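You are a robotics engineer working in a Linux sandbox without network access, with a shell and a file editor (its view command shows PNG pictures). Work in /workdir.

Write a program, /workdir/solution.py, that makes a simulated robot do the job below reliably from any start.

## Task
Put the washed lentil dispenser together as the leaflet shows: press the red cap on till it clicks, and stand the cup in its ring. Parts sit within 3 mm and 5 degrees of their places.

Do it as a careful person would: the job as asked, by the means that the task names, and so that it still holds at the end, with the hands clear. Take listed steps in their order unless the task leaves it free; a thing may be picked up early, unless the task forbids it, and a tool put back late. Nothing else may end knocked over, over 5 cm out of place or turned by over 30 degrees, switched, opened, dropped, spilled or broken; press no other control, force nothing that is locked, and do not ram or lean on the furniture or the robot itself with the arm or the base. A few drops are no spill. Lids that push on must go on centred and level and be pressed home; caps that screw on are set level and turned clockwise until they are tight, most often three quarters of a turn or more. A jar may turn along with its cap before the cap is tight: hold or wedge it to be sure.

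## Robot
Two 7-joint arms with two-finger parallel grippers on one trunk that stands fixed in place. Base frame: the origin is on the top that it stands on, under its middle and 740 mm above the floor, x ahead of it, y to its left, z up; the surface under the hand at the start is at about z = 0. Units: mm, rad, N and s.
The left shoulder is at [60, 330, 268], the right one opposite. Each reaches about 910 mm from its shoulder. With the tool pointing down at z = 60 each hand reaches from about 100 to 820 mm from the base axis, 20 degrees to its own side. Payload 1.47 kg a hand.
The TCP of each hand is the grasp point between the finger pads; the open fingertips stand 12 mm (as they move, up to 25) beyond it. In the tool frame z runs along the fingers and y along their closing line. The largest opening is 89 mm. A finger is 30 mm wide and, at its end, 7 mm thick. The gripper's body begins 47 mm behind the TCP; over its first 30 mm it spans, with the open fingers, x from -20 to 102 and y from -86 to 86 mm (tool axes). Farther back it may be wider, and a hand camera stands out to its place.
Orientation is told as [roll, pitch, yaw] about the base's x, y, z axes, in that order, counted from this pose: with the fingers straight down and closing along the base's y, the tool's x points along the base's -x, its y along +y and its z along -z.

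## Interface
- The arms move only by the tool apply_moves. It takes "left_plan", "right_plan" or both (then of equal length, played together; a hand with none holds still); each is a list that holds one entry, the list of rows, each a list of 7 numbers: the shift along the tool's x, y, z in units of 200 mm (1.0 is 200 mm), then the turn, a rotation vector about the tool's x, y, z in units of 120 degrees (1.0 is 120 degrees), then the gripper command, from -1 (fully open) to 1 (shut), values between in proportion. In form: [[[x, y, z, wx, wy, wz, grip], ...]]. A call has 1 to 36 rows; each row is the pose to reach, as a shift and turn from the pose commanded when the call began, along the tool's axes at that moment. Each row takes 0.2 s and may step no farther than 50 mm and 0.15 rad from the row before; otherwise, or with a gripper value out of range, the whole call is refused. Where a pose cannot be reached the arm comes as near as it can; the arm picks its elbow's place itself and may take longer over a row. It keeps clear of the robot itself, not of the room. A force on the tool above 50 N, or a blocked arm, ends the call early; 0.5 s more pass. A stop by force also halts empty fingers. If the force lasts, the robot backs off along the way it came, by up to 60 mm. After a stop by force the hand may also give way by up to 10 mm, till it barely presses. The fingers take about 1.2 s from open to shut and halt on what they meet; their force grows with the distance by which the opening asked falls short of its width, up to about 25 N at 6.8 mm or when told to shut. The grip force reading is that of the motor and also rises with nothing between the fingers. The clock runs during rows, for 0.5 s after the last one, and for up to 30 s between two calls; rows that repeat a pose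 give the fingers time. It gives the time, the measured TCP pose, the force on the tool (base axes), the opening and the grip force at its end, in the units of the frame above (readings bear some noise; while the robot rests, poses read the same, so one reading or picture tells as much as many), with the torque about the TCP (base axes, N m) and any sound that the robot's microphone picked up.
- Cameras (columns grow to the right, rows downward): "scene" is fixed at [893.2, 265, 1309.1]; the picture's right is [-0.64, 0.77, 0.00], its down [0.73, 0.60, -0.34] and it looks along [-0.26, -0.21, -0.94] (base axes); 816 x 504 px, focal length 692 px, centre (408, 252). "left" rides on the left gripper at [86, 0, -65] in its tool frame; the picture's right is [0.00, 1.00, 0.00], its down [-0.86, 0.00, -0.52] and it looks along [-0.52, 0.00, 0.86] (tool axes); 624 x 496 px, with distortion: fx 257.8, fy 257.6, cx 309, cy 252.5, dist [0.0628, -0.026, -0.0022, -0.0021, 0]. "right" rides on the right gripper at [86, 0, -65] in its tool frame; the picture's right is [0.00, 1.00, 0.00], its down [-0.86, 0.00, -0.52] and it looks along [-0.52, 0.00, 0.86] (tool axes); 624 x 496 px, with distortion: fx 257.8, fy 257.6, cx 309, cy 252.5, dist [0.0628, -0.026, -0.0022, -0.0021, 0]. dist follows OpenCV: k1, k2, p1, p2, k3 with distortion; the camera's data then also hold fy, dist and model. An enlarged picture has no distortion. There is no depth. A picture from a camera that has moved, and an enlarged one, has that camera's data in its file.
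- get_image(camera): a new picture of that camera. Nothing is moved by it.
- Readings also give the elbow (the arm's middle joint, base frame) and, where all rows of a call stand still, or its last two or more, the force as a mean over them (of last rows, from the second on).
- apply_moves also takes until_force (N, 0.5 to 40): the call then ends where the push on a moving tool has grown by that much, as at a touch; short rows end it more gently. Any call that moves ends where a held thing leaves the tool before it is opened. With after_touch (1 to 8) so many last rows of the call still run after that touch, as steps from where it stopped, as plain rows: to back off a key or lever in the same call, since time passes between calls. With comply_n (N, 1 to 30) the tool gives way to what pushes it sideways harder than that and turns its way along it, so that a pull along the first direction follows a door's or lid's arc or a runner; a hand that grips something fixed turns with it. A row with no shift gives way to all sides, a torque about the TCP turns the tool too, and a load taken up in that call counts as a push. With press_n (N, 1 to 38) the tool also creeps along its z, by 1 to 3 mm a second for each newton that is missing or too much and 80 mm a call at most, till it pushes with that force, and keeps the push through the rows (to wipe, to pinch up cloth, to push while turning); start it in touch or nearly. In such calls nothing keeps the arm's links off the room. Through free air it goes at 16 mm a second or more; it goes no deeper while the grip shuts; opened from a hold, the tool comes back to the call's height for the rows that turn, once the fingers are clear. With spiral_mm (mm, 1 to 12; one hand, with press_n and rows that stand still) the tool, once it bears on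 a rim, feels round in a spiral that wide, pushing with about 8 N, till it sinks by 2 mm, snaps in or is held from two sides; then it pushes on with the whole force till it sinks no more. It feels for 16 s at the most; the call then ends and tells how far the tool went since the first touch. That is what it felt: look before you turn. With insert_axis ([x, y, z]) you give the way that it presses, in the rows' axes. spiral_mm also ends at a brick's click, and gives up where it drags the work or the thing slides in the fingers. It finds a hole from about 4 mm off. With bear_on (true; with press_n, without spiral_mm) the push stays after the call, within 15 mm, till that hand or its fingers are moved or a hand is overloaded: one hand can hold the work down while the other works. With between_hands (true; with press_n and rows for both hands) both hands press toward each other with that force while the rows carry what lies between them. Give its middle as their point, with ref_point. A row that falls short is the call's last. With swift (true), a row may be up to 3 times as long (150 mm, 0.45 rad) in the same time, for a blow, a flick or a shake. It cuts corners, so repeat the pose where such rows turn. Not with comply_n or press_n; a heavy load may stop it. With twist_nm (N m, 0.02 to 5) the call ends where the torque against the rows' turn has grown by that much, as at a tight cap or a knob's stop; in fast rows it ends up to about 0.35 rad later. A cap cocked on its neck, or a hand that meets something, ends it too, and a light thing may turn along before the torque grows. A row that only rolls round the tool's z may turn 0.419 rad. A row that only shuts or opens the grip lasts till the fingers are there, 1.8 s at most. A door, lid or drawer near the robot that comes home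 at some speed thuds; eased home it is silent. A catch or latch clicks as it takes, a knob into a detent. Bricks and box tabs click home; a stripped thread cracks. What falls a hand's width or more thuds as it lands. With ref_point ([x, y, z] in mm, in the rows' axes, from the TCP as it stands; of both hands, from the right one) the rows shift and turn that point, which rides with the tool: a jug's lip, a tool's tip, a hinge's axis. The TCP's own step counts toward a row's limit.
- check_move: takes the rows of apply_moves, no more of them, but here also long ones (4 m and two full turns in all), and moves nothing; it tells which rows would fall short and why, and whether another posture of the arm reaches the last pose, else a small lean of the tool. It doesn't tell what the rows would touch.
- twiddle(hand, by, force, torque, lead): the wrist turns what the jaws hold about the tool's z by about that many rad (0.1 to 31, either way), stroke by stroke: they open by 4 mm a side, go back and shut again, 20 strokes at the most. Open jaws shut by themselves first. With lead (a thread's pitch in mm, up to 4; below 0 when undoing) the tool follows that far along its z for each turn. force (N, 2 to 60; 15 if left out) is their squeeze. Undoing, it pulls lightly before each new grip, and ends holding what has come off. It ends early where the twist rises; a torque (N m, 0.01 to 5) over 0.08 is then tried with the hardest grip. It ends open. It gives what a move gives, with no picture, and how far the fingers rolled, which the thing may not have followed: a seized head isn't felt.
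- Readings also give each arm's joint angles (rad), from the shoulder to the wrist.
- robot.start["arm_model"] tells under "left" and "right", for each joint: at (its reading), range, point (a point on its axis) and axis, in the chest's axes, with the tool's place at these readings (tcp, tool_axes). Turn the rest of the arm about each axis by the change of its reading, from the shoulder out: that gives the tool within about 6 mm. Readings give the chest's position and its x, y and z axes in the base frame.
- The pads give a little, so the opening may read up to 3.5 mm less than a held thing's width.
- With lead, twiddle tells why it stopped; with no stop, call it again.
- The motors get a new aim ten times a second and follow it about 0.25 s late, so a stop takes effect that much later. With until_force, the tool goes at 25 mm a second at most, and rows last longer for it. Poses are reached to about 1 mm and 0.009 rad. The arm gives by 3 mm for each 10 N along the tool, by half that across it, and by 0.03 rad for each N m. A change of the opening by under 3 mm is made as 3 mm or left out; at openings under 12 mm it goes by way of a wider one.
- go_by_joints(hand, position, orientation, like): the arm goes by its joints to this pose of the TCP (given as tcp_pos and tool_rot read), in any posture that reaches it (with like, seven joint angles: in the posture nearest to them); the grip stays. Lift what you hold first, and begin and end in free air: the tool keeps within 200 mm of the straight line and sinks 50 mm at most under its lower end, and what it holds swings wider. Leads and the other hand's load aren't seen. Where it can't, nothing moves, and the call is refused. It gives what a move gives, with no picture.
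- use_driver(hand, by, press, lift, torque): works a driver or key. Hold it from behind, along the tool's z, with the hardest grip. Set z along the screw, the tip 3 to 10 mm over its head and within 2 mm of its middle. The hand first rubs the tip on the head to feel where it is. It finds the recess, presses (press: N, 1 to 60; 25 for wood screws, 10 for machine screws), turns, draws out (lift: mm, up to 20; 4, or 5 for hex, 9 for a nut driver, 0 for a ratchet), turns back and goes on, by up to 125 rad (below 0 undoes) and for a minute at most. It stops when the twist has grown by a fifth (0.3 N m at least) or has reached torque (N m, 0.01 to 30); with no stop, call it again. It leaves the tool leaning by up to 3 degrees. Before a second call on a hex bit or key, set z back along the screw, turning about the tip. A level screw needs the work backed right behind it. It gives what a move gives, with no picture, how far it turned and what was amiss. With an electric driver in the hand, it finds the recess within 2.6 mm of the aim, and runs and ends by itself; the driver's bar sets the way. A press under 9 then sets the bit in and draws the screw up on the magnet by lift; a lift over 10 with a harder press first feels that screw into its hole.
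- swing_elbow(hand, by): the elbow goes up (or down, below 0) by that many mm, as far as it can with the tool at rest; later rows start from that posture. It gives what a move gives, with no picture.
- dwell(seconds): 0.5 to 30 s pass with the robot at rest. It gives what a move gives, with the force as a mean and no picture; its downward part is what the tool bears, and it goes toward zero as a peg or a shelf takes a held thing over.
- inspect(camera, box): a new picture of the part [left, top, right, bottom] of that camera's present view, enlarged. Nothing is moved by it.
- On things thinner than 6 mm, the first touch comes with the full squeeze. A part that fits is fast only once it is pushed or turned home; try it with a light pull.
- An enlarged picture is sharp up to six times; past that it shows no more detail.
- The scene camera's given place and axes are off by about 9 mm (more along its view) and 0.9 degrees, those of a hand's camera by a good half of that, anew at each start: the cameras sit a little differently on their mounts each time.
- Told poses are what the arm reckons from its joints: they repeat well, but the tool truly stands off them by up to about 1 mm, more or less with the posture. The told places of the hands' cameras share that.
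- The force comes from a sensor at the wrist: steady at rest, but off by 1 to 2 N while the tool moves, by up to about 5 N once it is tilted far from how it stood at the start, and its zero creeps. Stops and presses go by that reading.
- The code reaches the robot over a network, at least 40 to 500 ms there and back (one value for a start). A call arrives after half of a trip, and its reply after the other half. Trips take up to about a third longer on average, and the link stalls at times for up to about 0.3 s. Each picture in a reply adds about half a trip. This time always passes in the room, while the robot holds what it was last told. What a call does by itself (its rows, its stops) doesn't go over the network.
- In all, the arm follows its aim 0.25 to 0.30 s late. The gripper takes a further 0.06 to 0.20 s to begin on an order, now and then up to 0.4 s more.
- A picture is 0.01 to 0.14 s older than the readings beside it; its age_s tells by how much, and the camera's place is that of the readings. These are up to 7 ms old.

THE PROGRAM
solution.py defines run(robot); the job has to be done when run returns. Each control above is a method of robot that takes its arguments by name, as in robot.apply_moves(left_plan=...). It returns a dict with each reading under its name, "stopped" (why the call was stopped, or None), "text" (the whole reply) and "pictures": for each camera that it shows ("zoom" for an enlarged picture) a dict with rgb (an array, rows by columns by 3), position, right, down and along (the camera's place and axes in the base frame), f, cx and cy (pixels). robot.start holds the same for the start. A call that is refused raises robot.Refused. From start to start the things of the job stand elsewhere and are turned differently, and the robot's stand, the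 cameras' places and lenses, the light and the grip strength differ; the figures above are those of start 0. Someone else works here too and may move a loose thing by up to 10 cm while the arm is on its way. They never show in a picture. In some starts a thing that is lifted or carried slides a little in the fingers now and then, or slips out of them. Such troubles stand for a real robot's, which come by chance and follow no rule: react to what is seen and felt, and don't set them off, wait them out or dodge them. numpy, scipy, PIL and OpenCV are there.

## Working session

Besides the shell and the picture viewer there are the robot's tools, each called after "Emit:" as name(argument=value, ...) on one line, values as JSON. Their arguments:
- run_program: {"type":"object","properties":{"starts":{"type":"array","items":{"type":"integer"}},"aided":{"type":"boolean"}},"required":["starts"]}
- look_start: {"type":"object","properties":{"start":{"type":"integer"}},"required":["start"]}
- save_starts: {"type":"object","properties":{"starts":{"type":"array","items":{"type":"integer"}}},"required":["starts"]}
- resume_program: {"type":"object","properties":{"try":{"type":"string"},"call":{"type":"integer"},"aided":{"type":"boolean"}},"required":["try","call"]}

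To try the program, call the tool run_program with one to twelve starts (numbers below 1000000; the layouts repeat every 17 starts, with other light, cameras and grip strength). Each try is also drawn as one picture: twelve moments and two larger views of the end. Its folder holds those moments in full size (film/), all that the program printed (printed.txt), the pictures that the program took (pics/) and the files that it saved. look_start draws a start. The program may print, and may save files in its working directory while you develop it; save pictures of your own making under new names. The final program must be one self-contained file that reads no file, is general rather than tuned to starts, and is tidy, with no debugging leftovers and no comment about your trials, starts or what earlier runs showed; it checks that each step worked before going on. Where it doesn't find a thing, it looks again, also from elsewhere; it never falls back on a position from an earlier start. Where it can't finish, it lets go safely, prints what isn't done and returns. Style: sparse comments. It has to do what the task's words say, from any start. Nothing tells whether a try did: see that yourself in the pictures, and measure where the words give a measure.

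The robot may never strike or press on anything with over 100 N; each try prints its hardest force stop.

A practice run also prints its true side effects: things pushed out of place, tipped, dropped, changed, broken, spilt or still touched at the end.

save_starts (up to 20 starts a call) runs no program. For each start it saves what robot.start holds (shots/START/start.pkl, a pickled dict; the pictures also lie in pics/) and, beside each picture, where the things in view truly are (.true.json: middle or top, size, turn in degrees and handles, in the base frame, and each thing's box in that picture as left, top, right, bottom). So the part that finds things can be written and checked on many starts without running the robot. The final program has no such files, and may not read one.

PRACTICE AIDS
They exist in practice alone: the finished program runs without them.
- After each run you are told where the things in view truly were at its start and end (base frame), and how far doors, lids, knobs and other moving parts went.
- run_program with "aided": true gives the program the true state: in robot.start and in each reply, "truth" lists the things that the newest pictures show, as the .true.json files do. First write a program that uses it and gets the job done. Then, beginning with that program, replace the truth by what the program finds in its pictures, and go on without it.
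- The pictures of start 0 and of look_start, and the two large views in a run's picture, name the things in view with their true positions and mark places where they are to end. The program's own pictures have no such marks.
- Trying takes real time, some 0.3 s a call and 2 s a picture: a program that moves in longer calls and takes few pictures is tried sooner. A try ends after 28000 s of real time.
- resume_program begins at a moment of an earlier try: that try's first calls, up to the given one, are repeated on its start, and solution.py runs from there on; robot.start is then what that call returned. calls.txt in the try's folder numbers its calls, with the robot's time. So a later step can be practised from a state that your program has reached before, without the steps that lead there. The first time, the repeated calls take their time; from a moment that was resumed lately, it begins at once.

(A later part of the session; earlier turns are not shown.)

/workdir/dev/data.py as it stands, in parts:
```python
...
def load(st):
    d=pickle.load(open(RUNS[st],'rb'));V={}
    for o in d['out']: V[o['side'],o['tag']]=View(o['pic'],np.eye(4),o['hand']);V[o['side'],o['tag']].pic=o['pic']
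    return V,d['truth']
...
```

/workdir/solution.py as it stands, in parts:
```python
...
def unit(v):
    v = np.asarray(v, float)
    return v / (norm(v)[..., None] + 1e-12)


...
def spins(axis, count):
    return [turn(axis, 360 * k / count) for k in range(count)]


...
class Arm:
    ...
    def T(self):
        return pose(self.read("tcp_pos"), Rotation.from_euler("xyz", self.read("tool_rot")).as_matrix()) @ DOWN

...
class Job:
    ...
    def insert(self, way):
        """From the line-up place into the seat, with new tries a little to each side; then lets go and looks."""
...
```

```bash
cd /workdir/dev; cat > t_x.py <<'EOF'
import pickle,sys,os,glob,numpy as np
sys.path.insert(0,'/workdir');os.chdir('/tmp')
from solution import *
np.set_printoptions(suppress=True,precision=1,linewidth=170)
def sees(run):
    f=open(run+'/sees.pkl','rb')
    while True:
        try: yield pickle.load(f)
        except EOFError: return
for d in sorted(glob.glob('/workdir/runs/03[67]_*')):
    S=[s for s in sees(d) if s['name']=='wheel']
    if not S: continue
    held=[s for s in S if s['held']][-1];last=S[-1]
    right=held['told'][:3,0]
    up=max((last['T']@t for t in spins(X,4)),key=lambda T:T[2,2])[:3,2]
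    print(d[-11:],'top leans to tool y by %.1f'%np.degrees(up@right),'world dir',unit(up[:2]),'tool y',right[:2],last['truth'])
EOF
python t_x.py | cut -c1-250; grep -B3 -A8 "entered wheel" /workdir/runs/037_start31/log.txt | cut -c1-140
```

```text
036_start17 top leans to tool y by 4.5 world dir [-0.9 -0.5] tool y [-0.9 -0.4] {'name': 'paddle wheel', 'centre': [482.0, -23.0, 137.0], 'size': [56.0, 56.0, 46.0], 'yaw': -155.0, 'tilt': 90, 'foot_top_z': [107.0, 167.0]}
036_start21 top leans to tool y by -1.5 world dir [-0.9  0.4] tool y [ 0.9 -0.4] {'name': 'paddle wheel', 'centre': [546.0, -42.0, 137.0], 'size': [56.0, 56.0, 46.0], 'yaw': 156.0, 'tilt': 90, 'foot_top_z': [108.0, 166.0]}
036_start22 top leans to tool y by 3.3 world dir [-1.  -0.1] tool y [-1.  0.] {'name': 'paddle wheel', 'centre': [480.0, 11.0, 137.0], 'size': [56.0, 56.0, 46.0], 'yaw': 177.0, 'tilt': 90, 'foot_top_z': [105.0, 169.0]}
036_start23 top leans to tool y by 3.9 world dir [-0.8  0.6] tool y [-0.7  0.7] {'name': 'paddle wheel', 'centre': [394.0, -38.0, 137.0], 'size': [56.0, 56.0, 46.0], 'yaw': 133.0, 'tilt': 90, 'foot_top_z': [105.0, 169.0]}
036_start27 top leans to tool y by 3.6 world dir [-0.3  1. ] tool y [-0.3  1. ] {'name': 'paddle wheel', 'centre': [470.0, 49.0, 137.0], 'size': [56.0, 56.0, 46.0], 'yaw': 108.0, 'tilt': 90, 'foot_top_z': [107.0, 167.0]}
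037_start25 top leans to tool y by 3.4 world dir [-0.8  0.6] tool y [-0.7  0.7] {'name': 'paddle wheel', 'centre': [540.0, 37.0, 137.0], 'size': [56.0, 56.0, 46.0], 'yaw': 132.0, 'tilt': 90, 'foot_top_z': [105.0, 169.0]}
037_start26 top leans to tool y by -4.8 world dir [-1.  -0.1] tool y [1.  0.1] {'name': 'paddle wheel', 'centre': [461.0, -78.0, 137.0], 'size': [56.0, 56.0, 46.0], 'yaw': -173.0, 'tilt': 90, 'foot_top_z': [106.0, 167.0]}
037_start28 top leans to tool y by -1.5 world dir [-0.6  0.8] tool y [ 0.6 -0.8] {'name': 'paddle wheel', 'centre': [462.0, -78.0, 137.0], 'size': [56.0, 56.0, 46.0], 'yaw': 126.0, 'tilt': 90, 'foot_top_z': [108.0, 166.0]}
037_start29 top leans to tool y by -3.6 world dir [-0.8  0.6] tool y [ 0.8 -0.5] {'name': 'paddle wheel', 'centre': [525.0, -7.0, 137.0], 'size': [56.0, 56.0, 46.0], 'yaw': 147.0, 'tilt': 90, 'foot_top_z': [105.0, 169.0]}
037_start30 top leans to tool y by -2.9 world dir [-0.3  1. ] tool y [ 0.3 -0.9] {'name': 'paddle wheel', 'centre': [440.0, 44.0, 137.0], 'size': [56.0, 56.0, 46.0], 'yaw': 110.0, 'tilt': 90, 'foot_top_z': [107.0, 166.0]}
037_start31 top leans to tool y by 5.4 world dir [-0.9  0.5] tool y [-0.9  0.5] {'name': 'paddle wheel', 'centre': [495.0, 35.0, 137.0], 'size': [56.0, 56.0, 46.0], 'yaw': 150.0, 'tilt': 90, 'foot_top_z': [106.0, 168.0]}
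037_start32 top leans to tool y by -3.0 world dir [0.2 1. ] tool y [-0.1 -1. ] {'name': 'paddle wheel', 'centre': [449.0, 55.0, 137.0], 'size': [56.0, 56.0, 46.0], 'yaw': 82.0, 'tilt': 90, 'foot_top_z': [108.0, 166.0]}
037_start33 top leans to tool y by 3.1 world dir [-0.3  0.9] tool y [-0.4  0.9] {'name': 'paddle wheel', 'centre': [463.0, 10.0, 137.0], 'size': [56.0, 56.0, 46.0], 'yaw': 112.0, 'tilt': 90, 'foot_top_z': [107.0, 166.0]}
037_start41 top leans to tool y by 3.4 world dir [-0.6  0.8] tool y [-0.6  0.8] {'name': 'paddle wheel', 'centre': [514.0, -76.0, 137.0], 'size': [56.0, 56.0, 46.0], 'yaw': 127.0, 'tilt': 90, 'foot_top_z': [107.0, 166.0]}
258 see wheel held q 0.65 seen 0.40 d 0.4,0.1,0.3|-0.2,0.2,-0.2 err 0.1,0.6,-1 y -121.2/129 t 0.5/90
258 see housing  q 0.65 seen 0.29 d 0.6,-0.3,0.3|0,0.2,0.1 err 0,-0.2,-1 y 59.4/60 t 0.5/0
262   move left 26 {'until_force': 4} -> 495.1,35.7,173.4 F 0.2,-0.4,1.3 gap 2.7 
262 entered wheel [0.5 0.  0.1]
263   move left 1 {} -> 494.5,36,172.8 F 0.2,-0.5,-0.1 gap 16.8 
267 see stand  q 0.45 seen 0.23 d 0,0.1,0.1|0,0,0.1 err -1.1,-0.4,-0.8 y 59.4/60 t 0.1/0
268 see housing  q 0.76 seen 0.46 d 0.1,0,0.4|0.1,0.2,-0.1 err -0.5,0.1,-0.9 y 59.3/60 t 0.4/0
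268 see wheel  q 0.56 seen 0.42 d -1.4,0.2,-0.1|-2.7,-5.1,-0.1 err -1.1,0.6,-1 y -120.8/150 t 6.0/90
268 confirm wheel 0,0.8,-0.2|-5.9,-0.2,-0.1
268 STATE ['tray', 'housing', 'wheel'] ('wheel',)
268 PLAN axle 2.2 left cost 2.2 grip [24.2 -4.4 16.5] z [-0.2  0.3 -1. ] lean 12 DOWN None
269   move left 1 {} -> 494.2,36.5,257.4 F 0.1,-0.8,-0.2 gap 56.1 
```

```bash
cd /workdir/runs; for d in 037_*; do echo -n "${d:4} "; for p in housing hopper sieve lid cup; do echo -n "| $p $(grep "entered $p" $d/log.txt | tail -1| cut -d' ' -f4- | tr -s ' ') $(grep "confirm $p" $d/log.txt | tail -1 | cut -d' ' -f4 | cut -d'|' -f1) "; done; echo; done; for d in 037_start25 037_start28 037_start30; do grep " review " $d/log.txt | tail -10 | cut -c1-100; done
```

```text
start25 | housing [-0.4 0.3 -0.1] -0.3,-0.4,-1 | hopper [ 0.6 -0.1 -0.1] -0.2,-0.1,-0.5 | sieve [-1. 0.3 0.8] -1.2,1,0.1 | lid [-0.3 -0.6 1. ] -0.7,-0.9,0.5 | cup [-0.2 0. -0.8] -0.4,-1.2,-0.4 
start26 | housing [-0.6 -0.4 0.3] 0,0.1,0.2 | hopper   | sieve   | lid   | cup   
start28 | housing [-0.3 0.3 0.4] 0,-0.6,-0.7 | hopper [ 0.6 0. -0. ] 0.5,-0.1,0.2 | sieve [ 0. 0.4 -0.2] -0.9,-0.9,-0.8 | lid [ 0.6 -0.5 -0.8] 0.7,1,-0.2 | cup [-0.6 1.5 0.6] -1.8,-1.8,1 
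start29 | housing [-0.1 -0.3 -0.9] -0.5,-0.9,-1.5 | hopper [0.2 0.1 0.5] -0.1,0.2,0.2 | sieve [ 0.4 -0.3 -0.4] -0.1,0,-0.5 | lid [0.2 0.5 1.1] -0.4,-0.8,1.2 | cup [ 0.3 0.4 -0.2] -0.7,-0.8,0.6 
start30 | housing [-0.2 0.2 -0.5] -0.1,0.1,-1.1 | hopper [0.1 0.1 0.6] -0.5,-0.2,0.3 | sieve [0.5 0. 0.3] 0.2,-0.7,-0.5 | lid [ 0.7 -0.1 0.3] 1,0.5,-0.3 | cup [ 0.5 -0.4 0.2] 0.8,-2,0.8 
start31 | housing [ 0.3 -0.1 -0.8] -0.2,0,-1.1 | hopper [-0.4 0.2 0.3] 0,0.3,-0.1 | sieve [ 0.4 0.3 -0.8] 0,-0.2,-1.4 | lid [ 0.5 -0.1 1.5] 1,-0.2,2.3 | cup [-0.5 0.5 -0.2] -0.5,-0.2,-0.5 
start32 | housing [ 0.5 -0. -0.9] -0.1,0.3,-1 | hopper [ 0.3 -0.1 0.9] 0.1,0.3,0.3 | sieve [ 1.1 -0.3 1. ] 0.8,-0.5,0.3 | lid [-0.1 -0.4 0.1] -1.3,-1.4,-0.2 | cup [ 1.3 0.3 -0.2] 0.9,-1,-0.7 
start33 | housing [ 0.2 -0.1 -0.4] 0.3,-0.1,-0.6 | hopper [-0. -0.9 0.4] -0.6,-0.6,0.1 | sieve [-0.1 0.7 0.3] 0.8,0.1,-0.9 | lid [-0.6 0.1 -0.5] -0.2,1.4,-1.6 | cup [-0.5 0.4 1.4] -1.5,1.5,0.7 
start41 | housing [-0.5 -0.5 -0.3] -0.4,-0.5,-0.7 | hopper [-0.9 0.5 0.6] -0.8,-0.3,0.8 | sieve [ 0.3 0.3 -0. ] -1.1,-0.3,-0.3 | lid [-0.4 -0.6 -0.4] -0.2,0.3,-0.8 | cup [-0.1 -0.8 2.1] -2.4,-0.4,-0.2 
787 review stand q 0.48 seen 0.94 1.6,-1.2,0.7|-0.1,-0.1,-0.3 0.3,-2,0.7|-0.1,0,-0.3
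787 review tray q 0.35 seen 0.96 1,0.6,-1.1|-0.1,-1.1,-0.5 0.5,-9.3,13.7|-0.7,-0.7,-0.2
787 review housing q 0.54 seen 1.12 -0.7,0.3,1.7|-0.2,0.2,-0.1 -0.6,2.6,90.5|-0.2,0.2,0
787 review wheel q 0.15 seen 0.26 0.1,-1.5,0.2|0,-0.4,0.5 -0.4,1.8,135.9|-3.5,-0.8,0.3
787 review axle q 0.47 seen 0.53 0.2,1.1,-0.1|0.4,-0.4,0.6 27.9,2,135.7|-0.1,-0.7,0.3
787 review cap q 0.46 seen 1.66 0.5,2.1,-1.7|-1.3,1.4,0.3 -28.4,2.3,135.6|0.3,0.7,-0.1
787 review hopper q 0.41 seen 0.95 -0.5,1.1,1.5|0.1,-0.4,-0.2 -0.3,2.8,159.8|-0.3,-0.3,0.1
787 review sieve q 0.50 seen 0.47 -0.5,3.1,3.7|0.3,1,-0.1 -0.1,5.3,236.1|0.7,-0.3,0.2
787 review lid q 0.50 seen 2.06 -0.4,2.9,0.3|0.2,0,-0.1 -1.2,4.3,248.3|-0.3,-0.4,0.1
787 review cup q 0.67 seen 0.40 -1.2,0.9,-1.4|-1.6,1.4,0.3 -0.7,3.3,16.2|-0.2,2,0.1
645 review stand q 0.55 seen 1.00 -0.6,2.6,-0.3|0,-0.3,0.4 -1.1,-2.4,-0.3|0.2,0.2,0.4
645 review tray q 0.38 seen 0.75 0.4,-0.6,-1.7|1.8,1.5,-0.3 -0.8,-8.6,14.2|-2.6,0.4,-0.4
645 review housing q 0.61 seen 1.12 0.2,0,0.7|0.1,0.3,0.2 0,2.5,89.6|-0.4,0.1,0.4
645 review wheel q 0.20 seen 0.33 -3.7,-1.3,0.6|0.2,0.8,0.2 4.4,1.1,137.6|1.1,-0.5,0.2
645 review axle q 0.45 seen 0.74 -1.7,-1.2,0.2|-0.2,0.2,0.2 28.8,2.7,136.2|0.1,-0.1,0.2
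645 review cap q 0.39 seen 0.95 0.3,-0.2,-0.8|0.4,-0.5,-0.1 -27.3,2.6,136.5|0.1,0.2,0.2
645 review hopper q 0.51 seen 0.83 0.5,0.4,-1|-0.9,0.3,-0.8 1.6,3.7,158.2|0.1,-0.9,0.7
645 review sieve q 0.44 seen 0.54 0.7,-0.5,4.7|0.1,-0.7,-0.5 -1.3,4.3,237.1|-0.2,0.9,0.3
645 review lid q 0.53 seen 2.16 0.2,0.5,0.4|0.2,0,-0.1 -0.7,4.4,247.6|-0.4,0.5,0.7
645 review cup q 0.43 seen 0.37 -1.1,0,0.1|1.2,0.4,-0.3 -1,0.6,19.2|-2.7,0.8,0.6
644 review stand q 0.49 seen 1.00 -0.1,2.9,0.7|0.2,-0.1,0 -0.9,-2.7,0.7|-0.2,0.2,0
644 review tray q 0.28 seen 0.89 -1.7,-1.1,1.8|-1.3,0.6,-0.9 1.4,-7.7,16.3|2.9,0.6,-1.2
644 review housing q 0.50 seen 1.03 0.2,0.4,1.2|-0.2,0.2,0.2 0.4,2.3,89.5|-0.1,-0.2,-0.2
644 review wheel q 0.26 seen 0.19 -1.4,-0.1,0.4|0.9,-2.3,-2.9 1.8,2.5,136.5|2.8,2.2,-2.6
644 review axle q 0.41 seen 0.95 -2,0.5,-0.3|-0.2,0.6,-0.4 28.7,1.6,135.5|0.1,-0.8,0.1
644 review cap q 0.33 seen 0.91 -0.4,0.2,0.5|0.3,-0.9,0.7 -27.2,2.2,136.9|-0.3,0.7,0.2
644 review hopper q 0.46 seen 0.90 0,1,0|-0.1,0.1,-0.1 0.2,2.5,158.6|-0.1,0.4,-0.2
644 review sieve q 0.29 seen 0.95 0.7,0.6,4.8|-0.9,-0.1,-0.3 0.6,2.6,236.8|0.9,0.2,-0.4
644 review lid q 0.49 seen 2.01 1,0.2,1.5|0.3,0,0.2 1.5,3.6,248.3|0.1,0.2,-0.1
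644 review cup q 0.38 seen 0.46 0.2,-1.6,0.2|0.5,0.8,-0.7 1.2,2.6,19|-1.1,-0.1,-0.9
```

```bash
cd /workdir/dev; wc -l *.py | tail -40; cat g_job.py
```

```text
   234 c_vision.py
    71 d_grips.py
   139 d_kin.py
    22 data.py
   283 e_arm.py
     5 ed.py
   121 f_plan.py
    25 fake.py
   213 g_eyes.py
   418 g_job.py
    14 mont.py
    20 t_cal.py
    29 t_cal0.py
    19 t_dims.py
    34 t_find.py
    33 t_fit1.py
    12 t_grip.py
    20 t_hop.py
    28 t_kin.py
    12 t_kin2.py
     7 t_mem.py
    72 t_par.py
    31 t_plan.py
    15 t_plan2.py
    20 t_plan3.py
    23 t_route.py
    20 t_sh.py
   152 t_shape.py
    51 t_spots.py
    21 t_stat.py
    11 t_tray.py
    18 t_upset.py
    11 t_v.py
    22 t_vis.py
    16 t_x.py
    37 x_base.py
    32 x_collect.py
    19 x_exp.py
    89 x_log.py
  2912 total


# ---------------------------------------------------------------- the job

KNOB_FACE, CAP_FACE = at(22), turn(Z, 180) @ at(18)
Plan = namedtuple("Plan", "cost take down")
TRIAL_OFFSETS = [(0, 0), (0, 0), (1.2, 0), (-1.2, 0), (0, 1.2), (0, -1.2)]


def aligned(name, T, reference):
    """The same pose of the part, counted so that it is turned least from the reference."""
    return min((T @ S for S in SEATS[name].turns), key=lambda one: apart(one, reference)[1])


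class Job:
    def __init__(self, robot):
        self.link, self.world = Link(robot), World()
        self.places, self.fitted = self.world.places, self.world.fitted
        self.arms = [Arm(self.link, self.world, side) for side in ("right", "left")]
        self.arms[0].other, self.arms[1].other = self.arms[::-1]
        self.eyes = Eyes(self.world, self.arms)
        self.grips = all_grips()
        self.surveyed, self.lost, self.fumbled = False, set(), False

    def seat(self, name):
        return self.places[SEATS[name].mate] @ SEATS[name].T

    def takes(self, name):
        return [way for arm in self.arms for way in ways_to_take(arm, name, [self.places[name]], self.grips[name])]

    def fits(self, name, grips=None, arms=None):
        ways = []
        for arm in arms or self.arms:
            own = ways_to_fit(arm, name, self.seat(name), grips or self.grips[name])
            if own and name == "cap":
                backings = ways_to_push(arm.other, self.places["axle"] @ KNOB_FACE)
                own = [way._replace(cost=with_backing(way, backings)[0]) for way in own]
            ways += [way for way in own if way.cost < np.inf]
        return ways

    def via_table(self, name, takes, fits):
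        """Ways to take the part and set it down where a grip that fits can take it, each with its cost in all."""
        def at_spots(spots, ways):
            return [way for arm in self.arms for way in ways_to_take(arm, name, spots, used(ways, arm, 9))]

        plans = []
        for _ in range(8 if takes and fits else 0):
            spots = free_places(self.world, name, 8)
            retakes = followed(at_spots(spots, fits), fits)
            for spot in spots:
                retake = cheapest(way for way in retakes if any(np.allclose(spot @ S, way.part) for S in SEATS[name].turns))
                downs = at_spots([spot], takes) if retake else []
                take = cheapest(followed(takes, downs))
                if take:
                    down = cheapest(way for way in downs if way.arm is take.arm and way.grip is take.grip)
                    plans.append(Plan(take.cost + retake.cost, take, down))
            if len(plans) > 3:
                break
        return plans

    def plan(self, name):
        """A way to take the part, and a way to set it down for another grip if it can't go straight to its seat."""
        takes, fits = self.takes(name), self.fits(name)
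        if not takes or not fits:
            return None
        plans = [Plan(way.cost, way, None) for way in followed(takes, fits)]
        at_best = cheapest(takes).cost + min(way.cost + way.grip.cost for way in fits) + 2.5
        if not plans or cheapest(plans).cost > at_best:
            plans += self.via_table(name, takes, fits)
        return cheapest(plans) or Plan(np.inf, cheapest(takes), None)

    def make_room(self, name):
        """Picks up the loose part that keeps this one from being taken or fitted."""
        def distance(other):
            return min(norm((self.places[other] - self.places[hemmed])[:2, 3]) for hemmed in (name, "stand"))

        for other in sorted(set(self.undone()[1:]) & set(self.places), key=distance)[:3]:
            way, place = cheapest(self.takes(other)), self.places.pop(other)
            helps = way and self.takes(name) and self.fits(name)
            self.places[other] = place
            if helps:
                return self.take(other, way)
        raise Missing(name, "lies so that no grip takes it to its seat")

    def grasp(self, name, arm, grip, part, posture):
        arm.grip(grip.opening)
        arm.travel(posture)
        expected = part
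        for back in (85, 35, 0):
            part = self.places[name] = self.eyes.see(arm, name, part, 4, 4)
            if not near(part, expected, 10, 15):
                raise Setback(f"the {name} has moved")
            if back:
                arm.glide(part @ grip.T @ at(z=-back))
        arm.settle(part @ grip.T @ at(z=-35))
        arm.way_out = [arm.T]
        arm.move(part @ grip.T, 3, until_force=6)
        if not near(arm.T, part @ grip.T, 3, 2):
            raise Setback(f"the fingers met something on their way to the {name}")
        part = self.places[name] = self.eyes.see(arm, name, part, 2, 2)
        arm.grip(0)
        if arm.gap < 1 or abs(arm.gap - grip.width) > 5:
            arm.grip(grip.opening)
            raise Missing(name)
        arm.held, arm.hold, arm.pinch = name, inv(arm.T) @ self.places.pop(name), grip
        arm.way_out, arm.settled_hold, arm.clarity = [], arm.hold, 1.0

    def take(self, name, way):
        arm = way.arm
        arm.other.park()
        self.grasp(name, arm, way.grip, way.part, way.postures[0])
        arm.glide(at(z=20) @ arm.T, 4)
        arm.glide(at(z=120) @ arm.T, 20)
        self.eyes.see_held(arm)

    def let_go(self, arm):
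        arm.relax()
        self.places[arm.held] = arm.T @ arm.hold
        arm.held, arm.way_out = None, []
        arm.grip(arm.pinch.opening)
        arm.glide(arm.T @ at(z=-25), 5)
        arm.glide(arm.T @ at(z=-60), 20)

    def set_down(self, way):
        arm, name = way.arm, way.arm.held
        arm.other.park()
        arm.travel(way.postures[-1])
        if not self.fumbled:
            self.eyes.see_held(arm)
        goal = way.part @ inv(arm.hold)
        arm.glide(at(z=70 if self.fumbled else 30) @ goal)
        arm.rest = arm.force
        arm.move(at(z=-2) @ goal, 3, until_force=4)
        if self.fumbled or not near(arm.T, goal, 4, 2):
            self.lost.add(name)
        self.fumbled = False
        self.let_go(arm)
        arm.rise()

    def put_away(self, arm):
        """Sets the held part down wherever there is room: upright if it can, or else as it is held."""
        for attitude in [None] * 6 + [arm.T @ arm.hold] * 6:
            way = cheapest(ways_to_take(arm, arm.held, free_places(self.world, arm.held, 12, attitude), [arm.grip_now]))
            if way:
                self.fumbled |= attitude is not None
                return self.set_down(way)
        raise Setback(f"there is no room to set the {arm.held} down")

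    def line_up(self, arm, S, offset):
        """Brings the held part to this offset from its seat, by sight, and gives the seat."""
        for _ in range(3):
            seat = self.eyes.see_seat(arm)
            there = near(arm.T @ arm.hold, seat @ pose(offset) @ S, 1, 0.7)
            arm.settle(seat @ pose(offset) @ S @ inv(arm.hold))
            if there:
                break
        return seat

    def push_home(self, arm, seat, axis, step=1.5, **options):
        """Pushes the held part along the axis as far as its seat; tells how far short it stays."""
        def short():
            return (seat - arm.T @ arm.hold)[:3, 3] @ axis

        for _ in range(2):
            if short() > 1.5 and (arm.rest - arm.force) @ axis < 3:
                arm.move(pose((short() + 1) * axis) @ arm.T, step, **{"until_force": 5, **options})
        return short()

    def lower(self, arm, seat):
        """A part that can't be seen in the hand is also let go a little short, to be looked at and put right."""
        return self.push_home(arm, seat, -Z, 2.5, until_force=4) < (7 if arm.pinch.blind else 2.5)

    def slide_tray(self, arm, seat):
        arm.move(at(z=(seat - arm.T @ arm.hold)[2, 3] + 2.5) @ arm.T, 3, until_force=5)
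        if self.push_home(arm, seat @ at(y=-9), seat[:3, 1], 4, until_force=7, comply_n=3) > 3:
            return False
        short = self.push_home(arm, seat @ at(y=3), seat[:3, 1], 2, until_force=4)
        arm.relax()
        return short < 9 and self.lower(arm, seat)

    def thread_axle(self, arm, seat):
        """The collar enters only when centred and barely pressed, so the last stretch is made weaving."""
        axis = -seat[:3, 0]
        if self.push_home(arm, seat @ at(6), axis, 2, until_force=4) > 2:
            return False
        phases = np.arange(1, 13) * np.pi / 6
        weave = np.c_[-phases / 6, np.sin(phases), 1.5 * np.sin(2 * phases)] @ seat[:3, :3].T
        for _ in range(12):
            if (arm.T @ arm.hold - seat)[:3, 3] @ axis > 1.8 or (arm.rest - arm.force) @ axis > 4:
                break
            arm.nudge(weave)
        return True

    def set_finger(self, way, name, face):
        """Sets the hand's shut fingers on an end face of the axle or cap."""
        arm = way.arm
        arm.grip(0)
        arm.travel(way.postures[0])
        self.places[name] = self.eyes.see(arm, name, self.places[name], 2, 0.5)
        arm.glide(finger_on(self.places[name] @ face @ at(18), way.part))
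        arm.way_out, arm.rest = [arm.T], arm.force
        arm.settle(finger_on(self.places[name] @ face @ at(4), way.part))
        arm.glide(finger_on(self.places[name] @ face @ at(1), way.part), 1)

    def back_knob(self, way):
        """Sets the other hand on the knob, clear of this way, so that the axle can't slide out."""
        backing = with_backing(way, ways_to_push(way.arm.other, self.places["axle"] @ KNOB_FACE))[1]
        if not backing:
            raise Setback("no hand can back the knob")
        way.arm.park()
        self.set_finger(backing, "axle", KNOB_FACE)
        return backing

    def squeeze(self, arm, axis, force):
        """Both hands work toward that force between them and keep their lines; tells whether it clicked."""
        hands = {arm: axis, arm.other: -axis}
        lines = {hand: hand.T for hand in hands}
        for _ in range(30):
            push, backing = ((hand.rest - hand.force) @ inward for hand, inward in hands.items())
            missing = force - (push + backing) / 2
            if abs(missing) < 1.2 or (force and (abs(push - backing) > 7 or (arm.T - lines[arm])[:3, 3] @ axis > 14)):
                break
            step = np.clip(0.45 * missing, -2.5, 1.3)
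            forced_back = (arm.other.T - lines[arm.other])[:3, 3] @ axis
            shift = np.clip(0.25 * (backing - push) - 0.7 * max(0, forced_back - 1.5), -1.3, 1.3)
            advances = {arm: step + shift, arm.other: step * (push > 1.5) - shift}
            plans = {}
            for hand, inward in hands.items():
                depth = (hand.T - lines[hand])[:3, 3] @ inward + advances[hand]
                plans[f"{hand.side}_plan"] = hand.rows([pose(depth * inward) @ lines[hand]] * 3)
            reply = self.link.call("apply_moves", **plans)
            log("sq", *[(hand.T - lines[hand])[:3, 3] @ np.array([axis, np.cross(Z, axis), Z]).T for hand in hands], *["%.1f" % ((hand.rest - hand.force) @ inward) for hand, inward in hands.items()])
            if reply["stopped"] or (force and self.link.clicked):
                break

    def start_cap(self, arm, seat):
        """Slips the cap over the pin and pushes as hard as the grip allows."""
        axis, self.link.clicked = seat[:3, 0], False
        for depth in (-9, -6):
            arm.move(pose(((seat @ at(depth) - arm.T @ arm.hold)[:3, 3] @ axis) * axis) @ arm.T, 1.5)
            log("poke", depth, (inv(seat) @ arm.T @ arm.hold)[:3, 3], (arm.rest - arm.force) @ axis)
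            if (arm.rest - arm.force) @ axis > 1.5:
                return False
        self.squeeze(arm, axis, 6)
        entered = (inv(seat) @ arm.T @ arm.hold)[0, 3] > -6
        for force in (16, 0)[not entered or self.link.clicked:]:
            self.squeeze(arm, axis, force)
        return entered

    def click_cap(self, arm, backing):
        """The cap would slide in a grip, so it is pressed on its end face."""
        push = with_backing(backing, ways_to_push(arm, self.places["cap"] @ CAP_FACE))[1]
        if not push:
            raise Setback("no hand can press the cap")
        arm.rise()
        self.set_finger(push, "cap", CAP_FACE)
        for force in (35, 0):
            self.squeeze(arm, self.seat("cap")[:3, 0], force)
        self.withdraw()
        if not self.link.clicked:
            raise Setback("the cap did not click")

    def insert(self, way):
        """From the line-up place into the seat, with new tries a little to each side; then lets go and looks."""
        arm, name, offset = way.arm, way.arm.held, np.array(way.offsets[-1])
        enter = {"tray": self.slide_tray, "axle": self.thread_axle, "cap": self.start_cap}.get(name, self.lower)
        for a, b in TRIAL_OFFSETS:
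            aside = (0, b, a + 0.5) if name in ("axle", "cap") else (a, b, 0)
            seat = self.line_up(arm, way.part, offset + aside)
            arm.way_out.append(arm.T)
            arm.rest = arm.force
            if enter(arm, seat):
                break
            log("blocked", name, (inv(seat) @ arm.T @ arm.hold)[:3, 3])
            arm.glide(arm.way_out.pop(), 5)
        else:
            raise Fumbled(f"the {name} does not go in")
        log("entered", name, (inv(seat) @ arm.T @ arm.hold)[:3, 3])
        self.let_go(arm)

    def confirm(self, arm, name):
        """Looks whether the part sits in its place, and counts it as fitted if so."""
        arm.rise()
        if name == "axle":
            self.eyes.face(arm, self.places[name][:3, 3], heading(self.places[name][:3, 1]))
        self.eyes.see_stand(arm)
        mate = SEATS[name].mate
        view = arm.look(np.r_[around(name, self.places[name]), around(mate, self.places[mate], 4)])
        seat = self.eyes.see_mate(arm, name, view)
        self.places[mate] = seat @ inv(SEATS[name].T)
        T = self.places[name] = aligned(name, self.eyes.see(arm, name, self.places[name], (3, 3, 1.2), 3, view), seat)
        log("confirm", name, _d(LEVEL, inv(seat) @ T))
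        shift = (inv(seat) @ T)[:3, 3]
        turned = angle(T[:3, 0], seat[:3, 0]) if name in ("wheel", "axle", "cap") else apart(T, seat)[1]
        if norm(shift) > 2.8 or turned > 4 or (name == "axle" and shift[0] > 1.8):
            raise Setback(f"the {name} is not home")
        self.fitted.append(name)

    def install(self, way):
        arm, name = way.arm, way.arm.held
        backing = self.back_knob(way) if name == "cap" else arm.other.park()
        arm.travel(way.postures[0])
        self.eyes.see_held(arm)
        self.eyes.see_stand(arm)
        for offset in way.offsets:
            arm.way_out.append(arm.T)
            arm.glide(self.seat(name) @ pose(offset) @ way.part @ inv(arm.hold), 12)
            if offset is way.offsets[-2]:
                self.eyes.see_seat(arm)
        self.insert(way)
        if name == "cap" and not self.link.clicked:
            self.click_cap(arm, backing)
        self.confirm(arm, name)

    def reseat(self, name):
        """Takes a part that sits badly where it is, and puts it in anew."""
        way = cheapest(self.fits(name))
        if not way:
            raise Setback(f"no grip fits the {name} where it is")
        way.arm.other.park()
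        if name == "cap":
            self.click_cap(way.arm, self.back_knob(way))
        else:
            part = aligned(name, self.places[name], self.seat(name) @ way.part)
            self.grasp(name, way.arm, way.grip, part, way.postures[-1])
            way.arm.glide(pose(self.seat(name)[:3, :3] @ way.offsets[-1]) @ way.arm.T, 4)
            self.insert(way)
        self.confirm(way.arm, name)

    def advance(self, name):
        """One go at the part, from wherever it is now."""
        holder = next((arm for arm in self.arms if arm.held), None)
        if holder and (self.fumbled or holder.held != name):
            return self.put_away(holder)
        if not holder:
            if name not in self.places:
                raise Missing(name, "has not been seen")
            if near(aligned(name, self.places[name], self.seat(name)), self.seat(name), 25, 15):
                return self.reseat(name)
            plan = self.plan(name)
            if not plan:
                return self.make_room(name)
            self.take(name, plan.take)
            if plan.down:
                return self.set_down(plan.down)
            holder = plan.take.arm
        way = cheapest(self.fits(name, [holder.grip_now], [holder]))
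        return self.install(way) if way else self.put_away(holder)

    def withdraw(self):
        """Takes both hands out into the open; a part that has left the fingers is to be looked for below them."""
        for arm in self.arms:
            if arm.held and self.link.call("dwell", seconds=1.5) and arm.gap < 1:
                place = arm.T @ arm.hold
                self.places[arm.held] = at(z=KINDS[arm.held].height - apply(place, SHAPES[arm.held].centre)[2]) @ place
                self.lost.add(arm.held)
                self.fumbled, arm.held = False, None
            while arm.way_out:
                arm.move(arm.way_out.pop(), 6, until_force=12)
            arm.rise()

    def review(self):
        for name in self.eyes.review():
            self.fitted.remove(name)
            self.lost.add(name)

    def find_lost(self):
        if self.lost & {"stand", *self.fitted}:
            self.eyes.search("stand")
            self.lost -= {"stand", *self.fitted}
            self.review()
        for name in sorted(self.lost):
            self.eyes.search(name)
            self.lost.remove(name)

    def undone(self):
        return [name for name in SEATS if name not in self.fitted]

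    def work(self):
        """Goes from step to step until all is done, or until one step has been begun a dozen times."""
        goes = Counter()
        while goes[len(self.fitted)] < 12:
            goes[len(self.fitted)] += 1
            try:
                self.withdraw()
                if not self.surveyed:
                    self.eyes.survey()
                    self.surveyed = True
                self.find_lost()
                if self.undone():
                    self.advance(self.undone()[0])
                else:
                    self.review()
                    if not self.undone():
                        return
            except Setback as setback:
                print(f"Setback: {setback}.")
                self.lost |= {setback.name} if isinstance(setback, Missing) else set()
                self.fumbled |= isinstance(setback, Fumbled)

    def stand_down(self):
        """Sets down what is still held and takes the hands clear."""
        for arm in self.arms * 2:
            try:
                self.withdraw()
                if arm.held:
                    self.fumbled = True
                    self.put_away(arm)
                arm.park()
            except Setback as setback:
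                print(f"Setback: {setback}.")


def run(robot):
    job = Job(robot)
    job.work()
    job.stand_down()
    print(f"Not fitted: {', '.join(job.undone())}." if job.undone() else "The dispenser is put together.")
```

```bash
cd /workdir/dev; cat g_eyes.py
```

```text
# ---------------------------------------------------------------- looking

LIKELY, POSSIBLE = 0.3, 0.22
NO_MATCH = Match(None, POSSIBLE, 0, None)
STAR = np.r_[np.eye(3), -np.eye(3)]


def around(name, T, margin=12.0):
    """Corners of a box round the thing."""
    shape = SHAPES[name]
    return apply(T, list(product(*zip(shape.low - margin, shape.high + margin))))


class Eyes:
    """Keeps the places of things up to date with the hands' cameras."""

    def __init__(self, world, arms):
        self.world, self.places, self.arms = world, world.places, arms

    def arm_for(self, point):
        arm = min(self.arms, key=lambda arm: norm(point - arm.chain.shoulder) + 1000 * bool(arm.held))
        arm.other.park()
        return arm

    def from_two_sides(self, arm, centre, distances, extent):
        views = []
        for side in (-17, 17):
            arm.visit([arm.aimed(downward(azimuth, pitch, side * arm.outward), centre, distance)
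                       for azimuth in (0, arm.azimuth(centre)) for distance in distances for pitch in (31, 38, 15)])
            views.append(arm.look(centre + extent))
        return views

    def overview(self, arm, centre):
        """Two wide pictures of the table round a point, and then six close ones."""
        views = self.from_two_sides(arm, centre, (520, 450), square(230, 350, 0))
        return views + [arm.look(centre + (x, y, 0) + square(110, 120, 0)) for x in (-105, 105) for y in (-225, 0, 225)]

    def from_all_round(self, arm, points):
        """Four pictures that hold these points."""
        arm.other.park()
        middle, views = (points.min(0) + points.max(0)) / 2, []
        for swing, pitch, side in ((0, 40, 0), (100, 0, 0), (0, 5, 22), (-100, 0, 0)):
            arm.visit([arm.aimed(downward(arm.azimuth(middle) + swing + extra, pitch + lean, side), middle, distance)
                       for lean in (0, 15) for distance in (330, 380, 430) for extra in (0, 15, -15, -0.3 * swing)])
            views.append(arm.look(points))
        return views

    def best_match(self, name, spot, views, upset=False):
        """The best match round a spot, unless it would stick in something else."""
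        match = best_match(name, spot, views, self.world.covers(pose(spot)), upset)
        skip = set(SHAPES) - {"leaflet", "stand"}
        return NO_MATCH if name in SEATS and self.world.room(load_balls(name, match.T), skip) < -10 else match

    def close_match(self, name, spot):
        """The best match round a spot in two new pictures from close by."""
        extent = (SHAPES[name].radius + KINDS[name].span) * STAR
        try:
            views = self.from_two_sides(self.arm_for(spot), spot, (290, 350, 410), extent)
        except NoWay:
            return NO_MATCH
        return best(self.best_match(name, spot, views, upset) for upset in (False, True))

    def pick_out(self, name, overviews):
        """The best match among the spots of the thing's colour; doubtful ones get a closer look."""
        sure, tried = KINDS[name].sure, []
        spots = [ranked for views in overviews for ranked in enumerate(colour_spots(name, views[:2], self.places))]
        for rank, spot in sorted(spots, key=lambda ranked: ranked[0]):
            views = [view for views in overviews for view in views if view.shows(spot[None])[0]][-4:]
            match = self.best_match(name, spot, views)
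            if match.quality > sure:
                return match
            tried.append((match.quality - 0.1 * rank, match, spot))
        found = best([NO_MATCH] + [match for _, match, _ in tried])
        for _, _, spot in sorted(tried, key=lambda one: -one[0])[:3 * (name in SEATS)]:
            if found.quality < sure:
                found = best([found, self.close_match(name, spot)])
        return found

    def search(self, name):
        """Finds a thing anew: at its last place, round that place, then all over the table."""
        last = apply(self.places.get(name, at(480)), SHAPES[name].centre)
        found = self.close_match(name, last) if name in SEATS else NO_MATCH
        for x, y in (np.clip(last[:2], (420, -400), (560, 400)), (530, 290), (530, -290), (400, 0)):
            if found.quality < KINDS[name].sure - 0.05:
                centre = np.array([x, y, 20.0])
                found = best([found, self.pick_out(name, [self.overview(self.arm_for(centre), centre)])])
        if found.T is None:
            raise Missing(name, "is nowhere to be seen")
        self.world.put(name, found.T)

    def survey(self):
        centres = [np.array([530, 290 * arm.outward, 20.0]) for arm in self.arms]
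        overviews = [self.overview(self.arm_for(centre), centre) for centre in centres]
        self.note("stand", best(self.pick_out("stand", [views]) for views in overviews))
        if "stand" not in self.places:
            self.search("stand")
        for arm, views in list(zip(self.arms, overviews))[::-1]:
            self.calibrate(arm)
            for view in views:
                view.T = view.told @ arm.correction
        for name, centre, pitches in (("leaflet", (190, 0, 130), (-15, 0)), ("basket", (305, -590, 80), (10, 20))):
            arm.visit([arm.aimed(downward(azimuth, pitch), centre, distance)
                       for distance in (500, 450) for pitch in pitches for azimuth in (0, -30, 30, 60, -60)])
            self.note(name, best_match(name, np.array(centre), [arm.look(centre + 270 * STAR)], {}))
        for name in ("sieve", "wheel", "cup", "cap", "tray", "axle", "lid", "housing", "hopper"):
            self.note(name, self.pick_out(name, overviews))
        for arm, views in zip(self.arms, overviews):
            self.note(f"{arm.side} board", self.pick_out(f"{arm.side} board", [views[:2]]))
        for name in {"wheel", "axle", "cap"} & set(self.places):
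            T = self.places[name]
            self.places[name + " rest"] = pose(T[:3, 3]) @ turn(Z, heading(T[:3, 0]))

    def note(self, name, match):
        if match.quality > POSSIBLE:
            self.places[name] = match.T

    def calibrate(self, arm):
        """Measures how the hand's camera sits on its mount, from four views of the stand."""
        stand = self.places["stand"]
        views = self.from_all_round(arm, around("stand", stand, 20))
        for mm, degrees in ((11, 2), (3, 1), (1.5, 0.5)):
            matches = [fit("stand", stand, [view], {}, mm, degrees) for view in views]
            correction, stand = mount_correction(views, matches)
            for view in views:
                view.T = view.told @ correction
        log("calib", *["%.2f %.1f %.1f |" % (m.quality, *apart(m.T, stand)) for m in matches])
        if not all(match.quality > LIKELY and near(match.T, stand, 3, 1) for match in matches):
            raise Setback("the views of the stand disagree")
        arm.correction, self.places["stand"] = correction, stand

    def review(self):
        """Looks the dispenser over, and gives the fitted parts that have left their places."""
        names, gone = ["stand", *self.world.fitted], []
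        points = np.concatenate([around(name, self.places[name]) for name in names])
        views = self.from_all_round(self.arm_for(points.mean(0)), points)
        for name in names:
            guess = self.places[name]
            covers = {other: T for other, T in self.world.covers(guess).items() if other not in gone}
            match = fit(name, guess, views, covers, 2, 2)
            log("review", name, "q %.2f seen %.2f" % (match.quality, match.seen), _d(guess, match.T), _d(LEVEL, inv(self.places["stand"]) @ match.T))
            if name == "stand":
                self.world.put(name, match.T)
            elif match.seen > 0.4 and match.quality < 0.18:
                gone.append(name)
        return gone

    def match(self, arm, name, guess, view, *slack):
        covers = self.world.covers(guess) | ({arm.held: arm.T @ arm.hold} if arm.held else {})
        return fit(name, guess, [view], covers, *slack)

    def see(self, arm, name, guess, mm, degrees, view=None):
        """The pose of a thing that should be near the guess."""
        match = self.match(arm, name, guess, view or arm.look(around(name, guess)), mm, degrees)
        if match.quality < 0.7 * KINDS[name].sure:
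            raise Missing(name)
        return match.T

    def see_held(self, arm, view=None):
        """Measures how the part sits between the fingers; if it matches worse than before, it may have slid."""
        if arm.gap < 1:
            raise Setback(f"the {arm.held} has slipped out")
        if arm.pinch.blind:
            return
        name, guess, axes = arm.held, arm.T @ arm.settled_hold, arm.T[:3, :3]
        mm, degrees = np.array([[5, 2.5, 5], [3, 8, 3]])
        wide = None if view else arm.look(around(name, guess, 20))
        share, slid = 0.3 if view else 0.5, None
        match = self.match(arm, name, guess, view or wide, share * mm, share * degrees, axes)
        if match.quality < 0.8 * arm.clarity:
            wide = wide or arm.look(around(name, guess, 20))
            slides = [arm.T @ at(x, 0, z) @ turn(Y, swing) @ arm.settled_hold
                      for x, z in ((0, 0), (0, 10), (-10, 4), (10, 4)) for swing in (0, -20, 20)]
            slid = max((self.match(arm, name, T, wide, mm, degrees, axes) for T in slides),
                       key=lambda one: one.quality * min(one.seen, 0.2))
            if slid.quality > 1.2 * match.quality and slid.seen > 0.12:
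                match = slid
        if match.quality < POSSIBLE:
            raise Fumbled(f"the {name} cannot be made out in the hand")
        arm.hold, arm.clarity = inv(arm.T) @ match.T, match.quality
        if match is slid or not view:
            arm.settled_hold = arm.hold

    def see_stand(self, arm):
        """Notes the stand's place; a view of little of it only tells whether it has stayed."""
        guess = self.places["stand"]
        match = self.match(arm, "stand", guess, arm.look(around("stand", guess)), (5, 5, 1.5), (0.1, 0.1, 3))
        if match.seen > 0.05 and match.quality < POSSIBLE:
            raise Missing("stand")
        if match.seen > 0.18 or (match.seen > 0.05 and not near(match.T, guess, 4.5, 2)):
            self.world.put("stand", match.T)

    def see_mate(self, arm, name, view):
        """The part's seat, going by the thing it goes on as far as that is in sight."""
        mate = SEATS[name].mate
        tilt = 0.1 if mate == "stand" else 0.3
        match = self.match(arm, mate, self.places[mate], view, (1.5, 1.5, 0.4), (tilt, tilt, 1.5))
        if match.seen > 0.18 and match.quality < POSSIBLE:
            raise Missing(mate)
        return (match.T if match.seen > 0.07 and match.quality > POSSIBLE else self.places[mate]) @ SEATS[name].T

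    def see_seat(self, arm):
        """Measures the held part and what it goes on in one picture, and gives the seat."""
        mate = SEATS[arm.held].mate
        view = arm.look(np.r_[around(arm.held, arm.T @ arm.hold, 6), around(mate, self.places[mate], 6)])
        self.see_held(arm, view)
        return self.see_mate(arm, arm.held, view)

    def face(self, arm, point, azimuth):
        """Takes the camera over a point, to see along the azimuth or against it."""
        arm.visit([arm.aimed(downward(azimuth + half + extra, pitch), point, 210)
                   for extra in (0, 30, -30, 90) for pitch in (20, 35) for half in (0, 180)])
```

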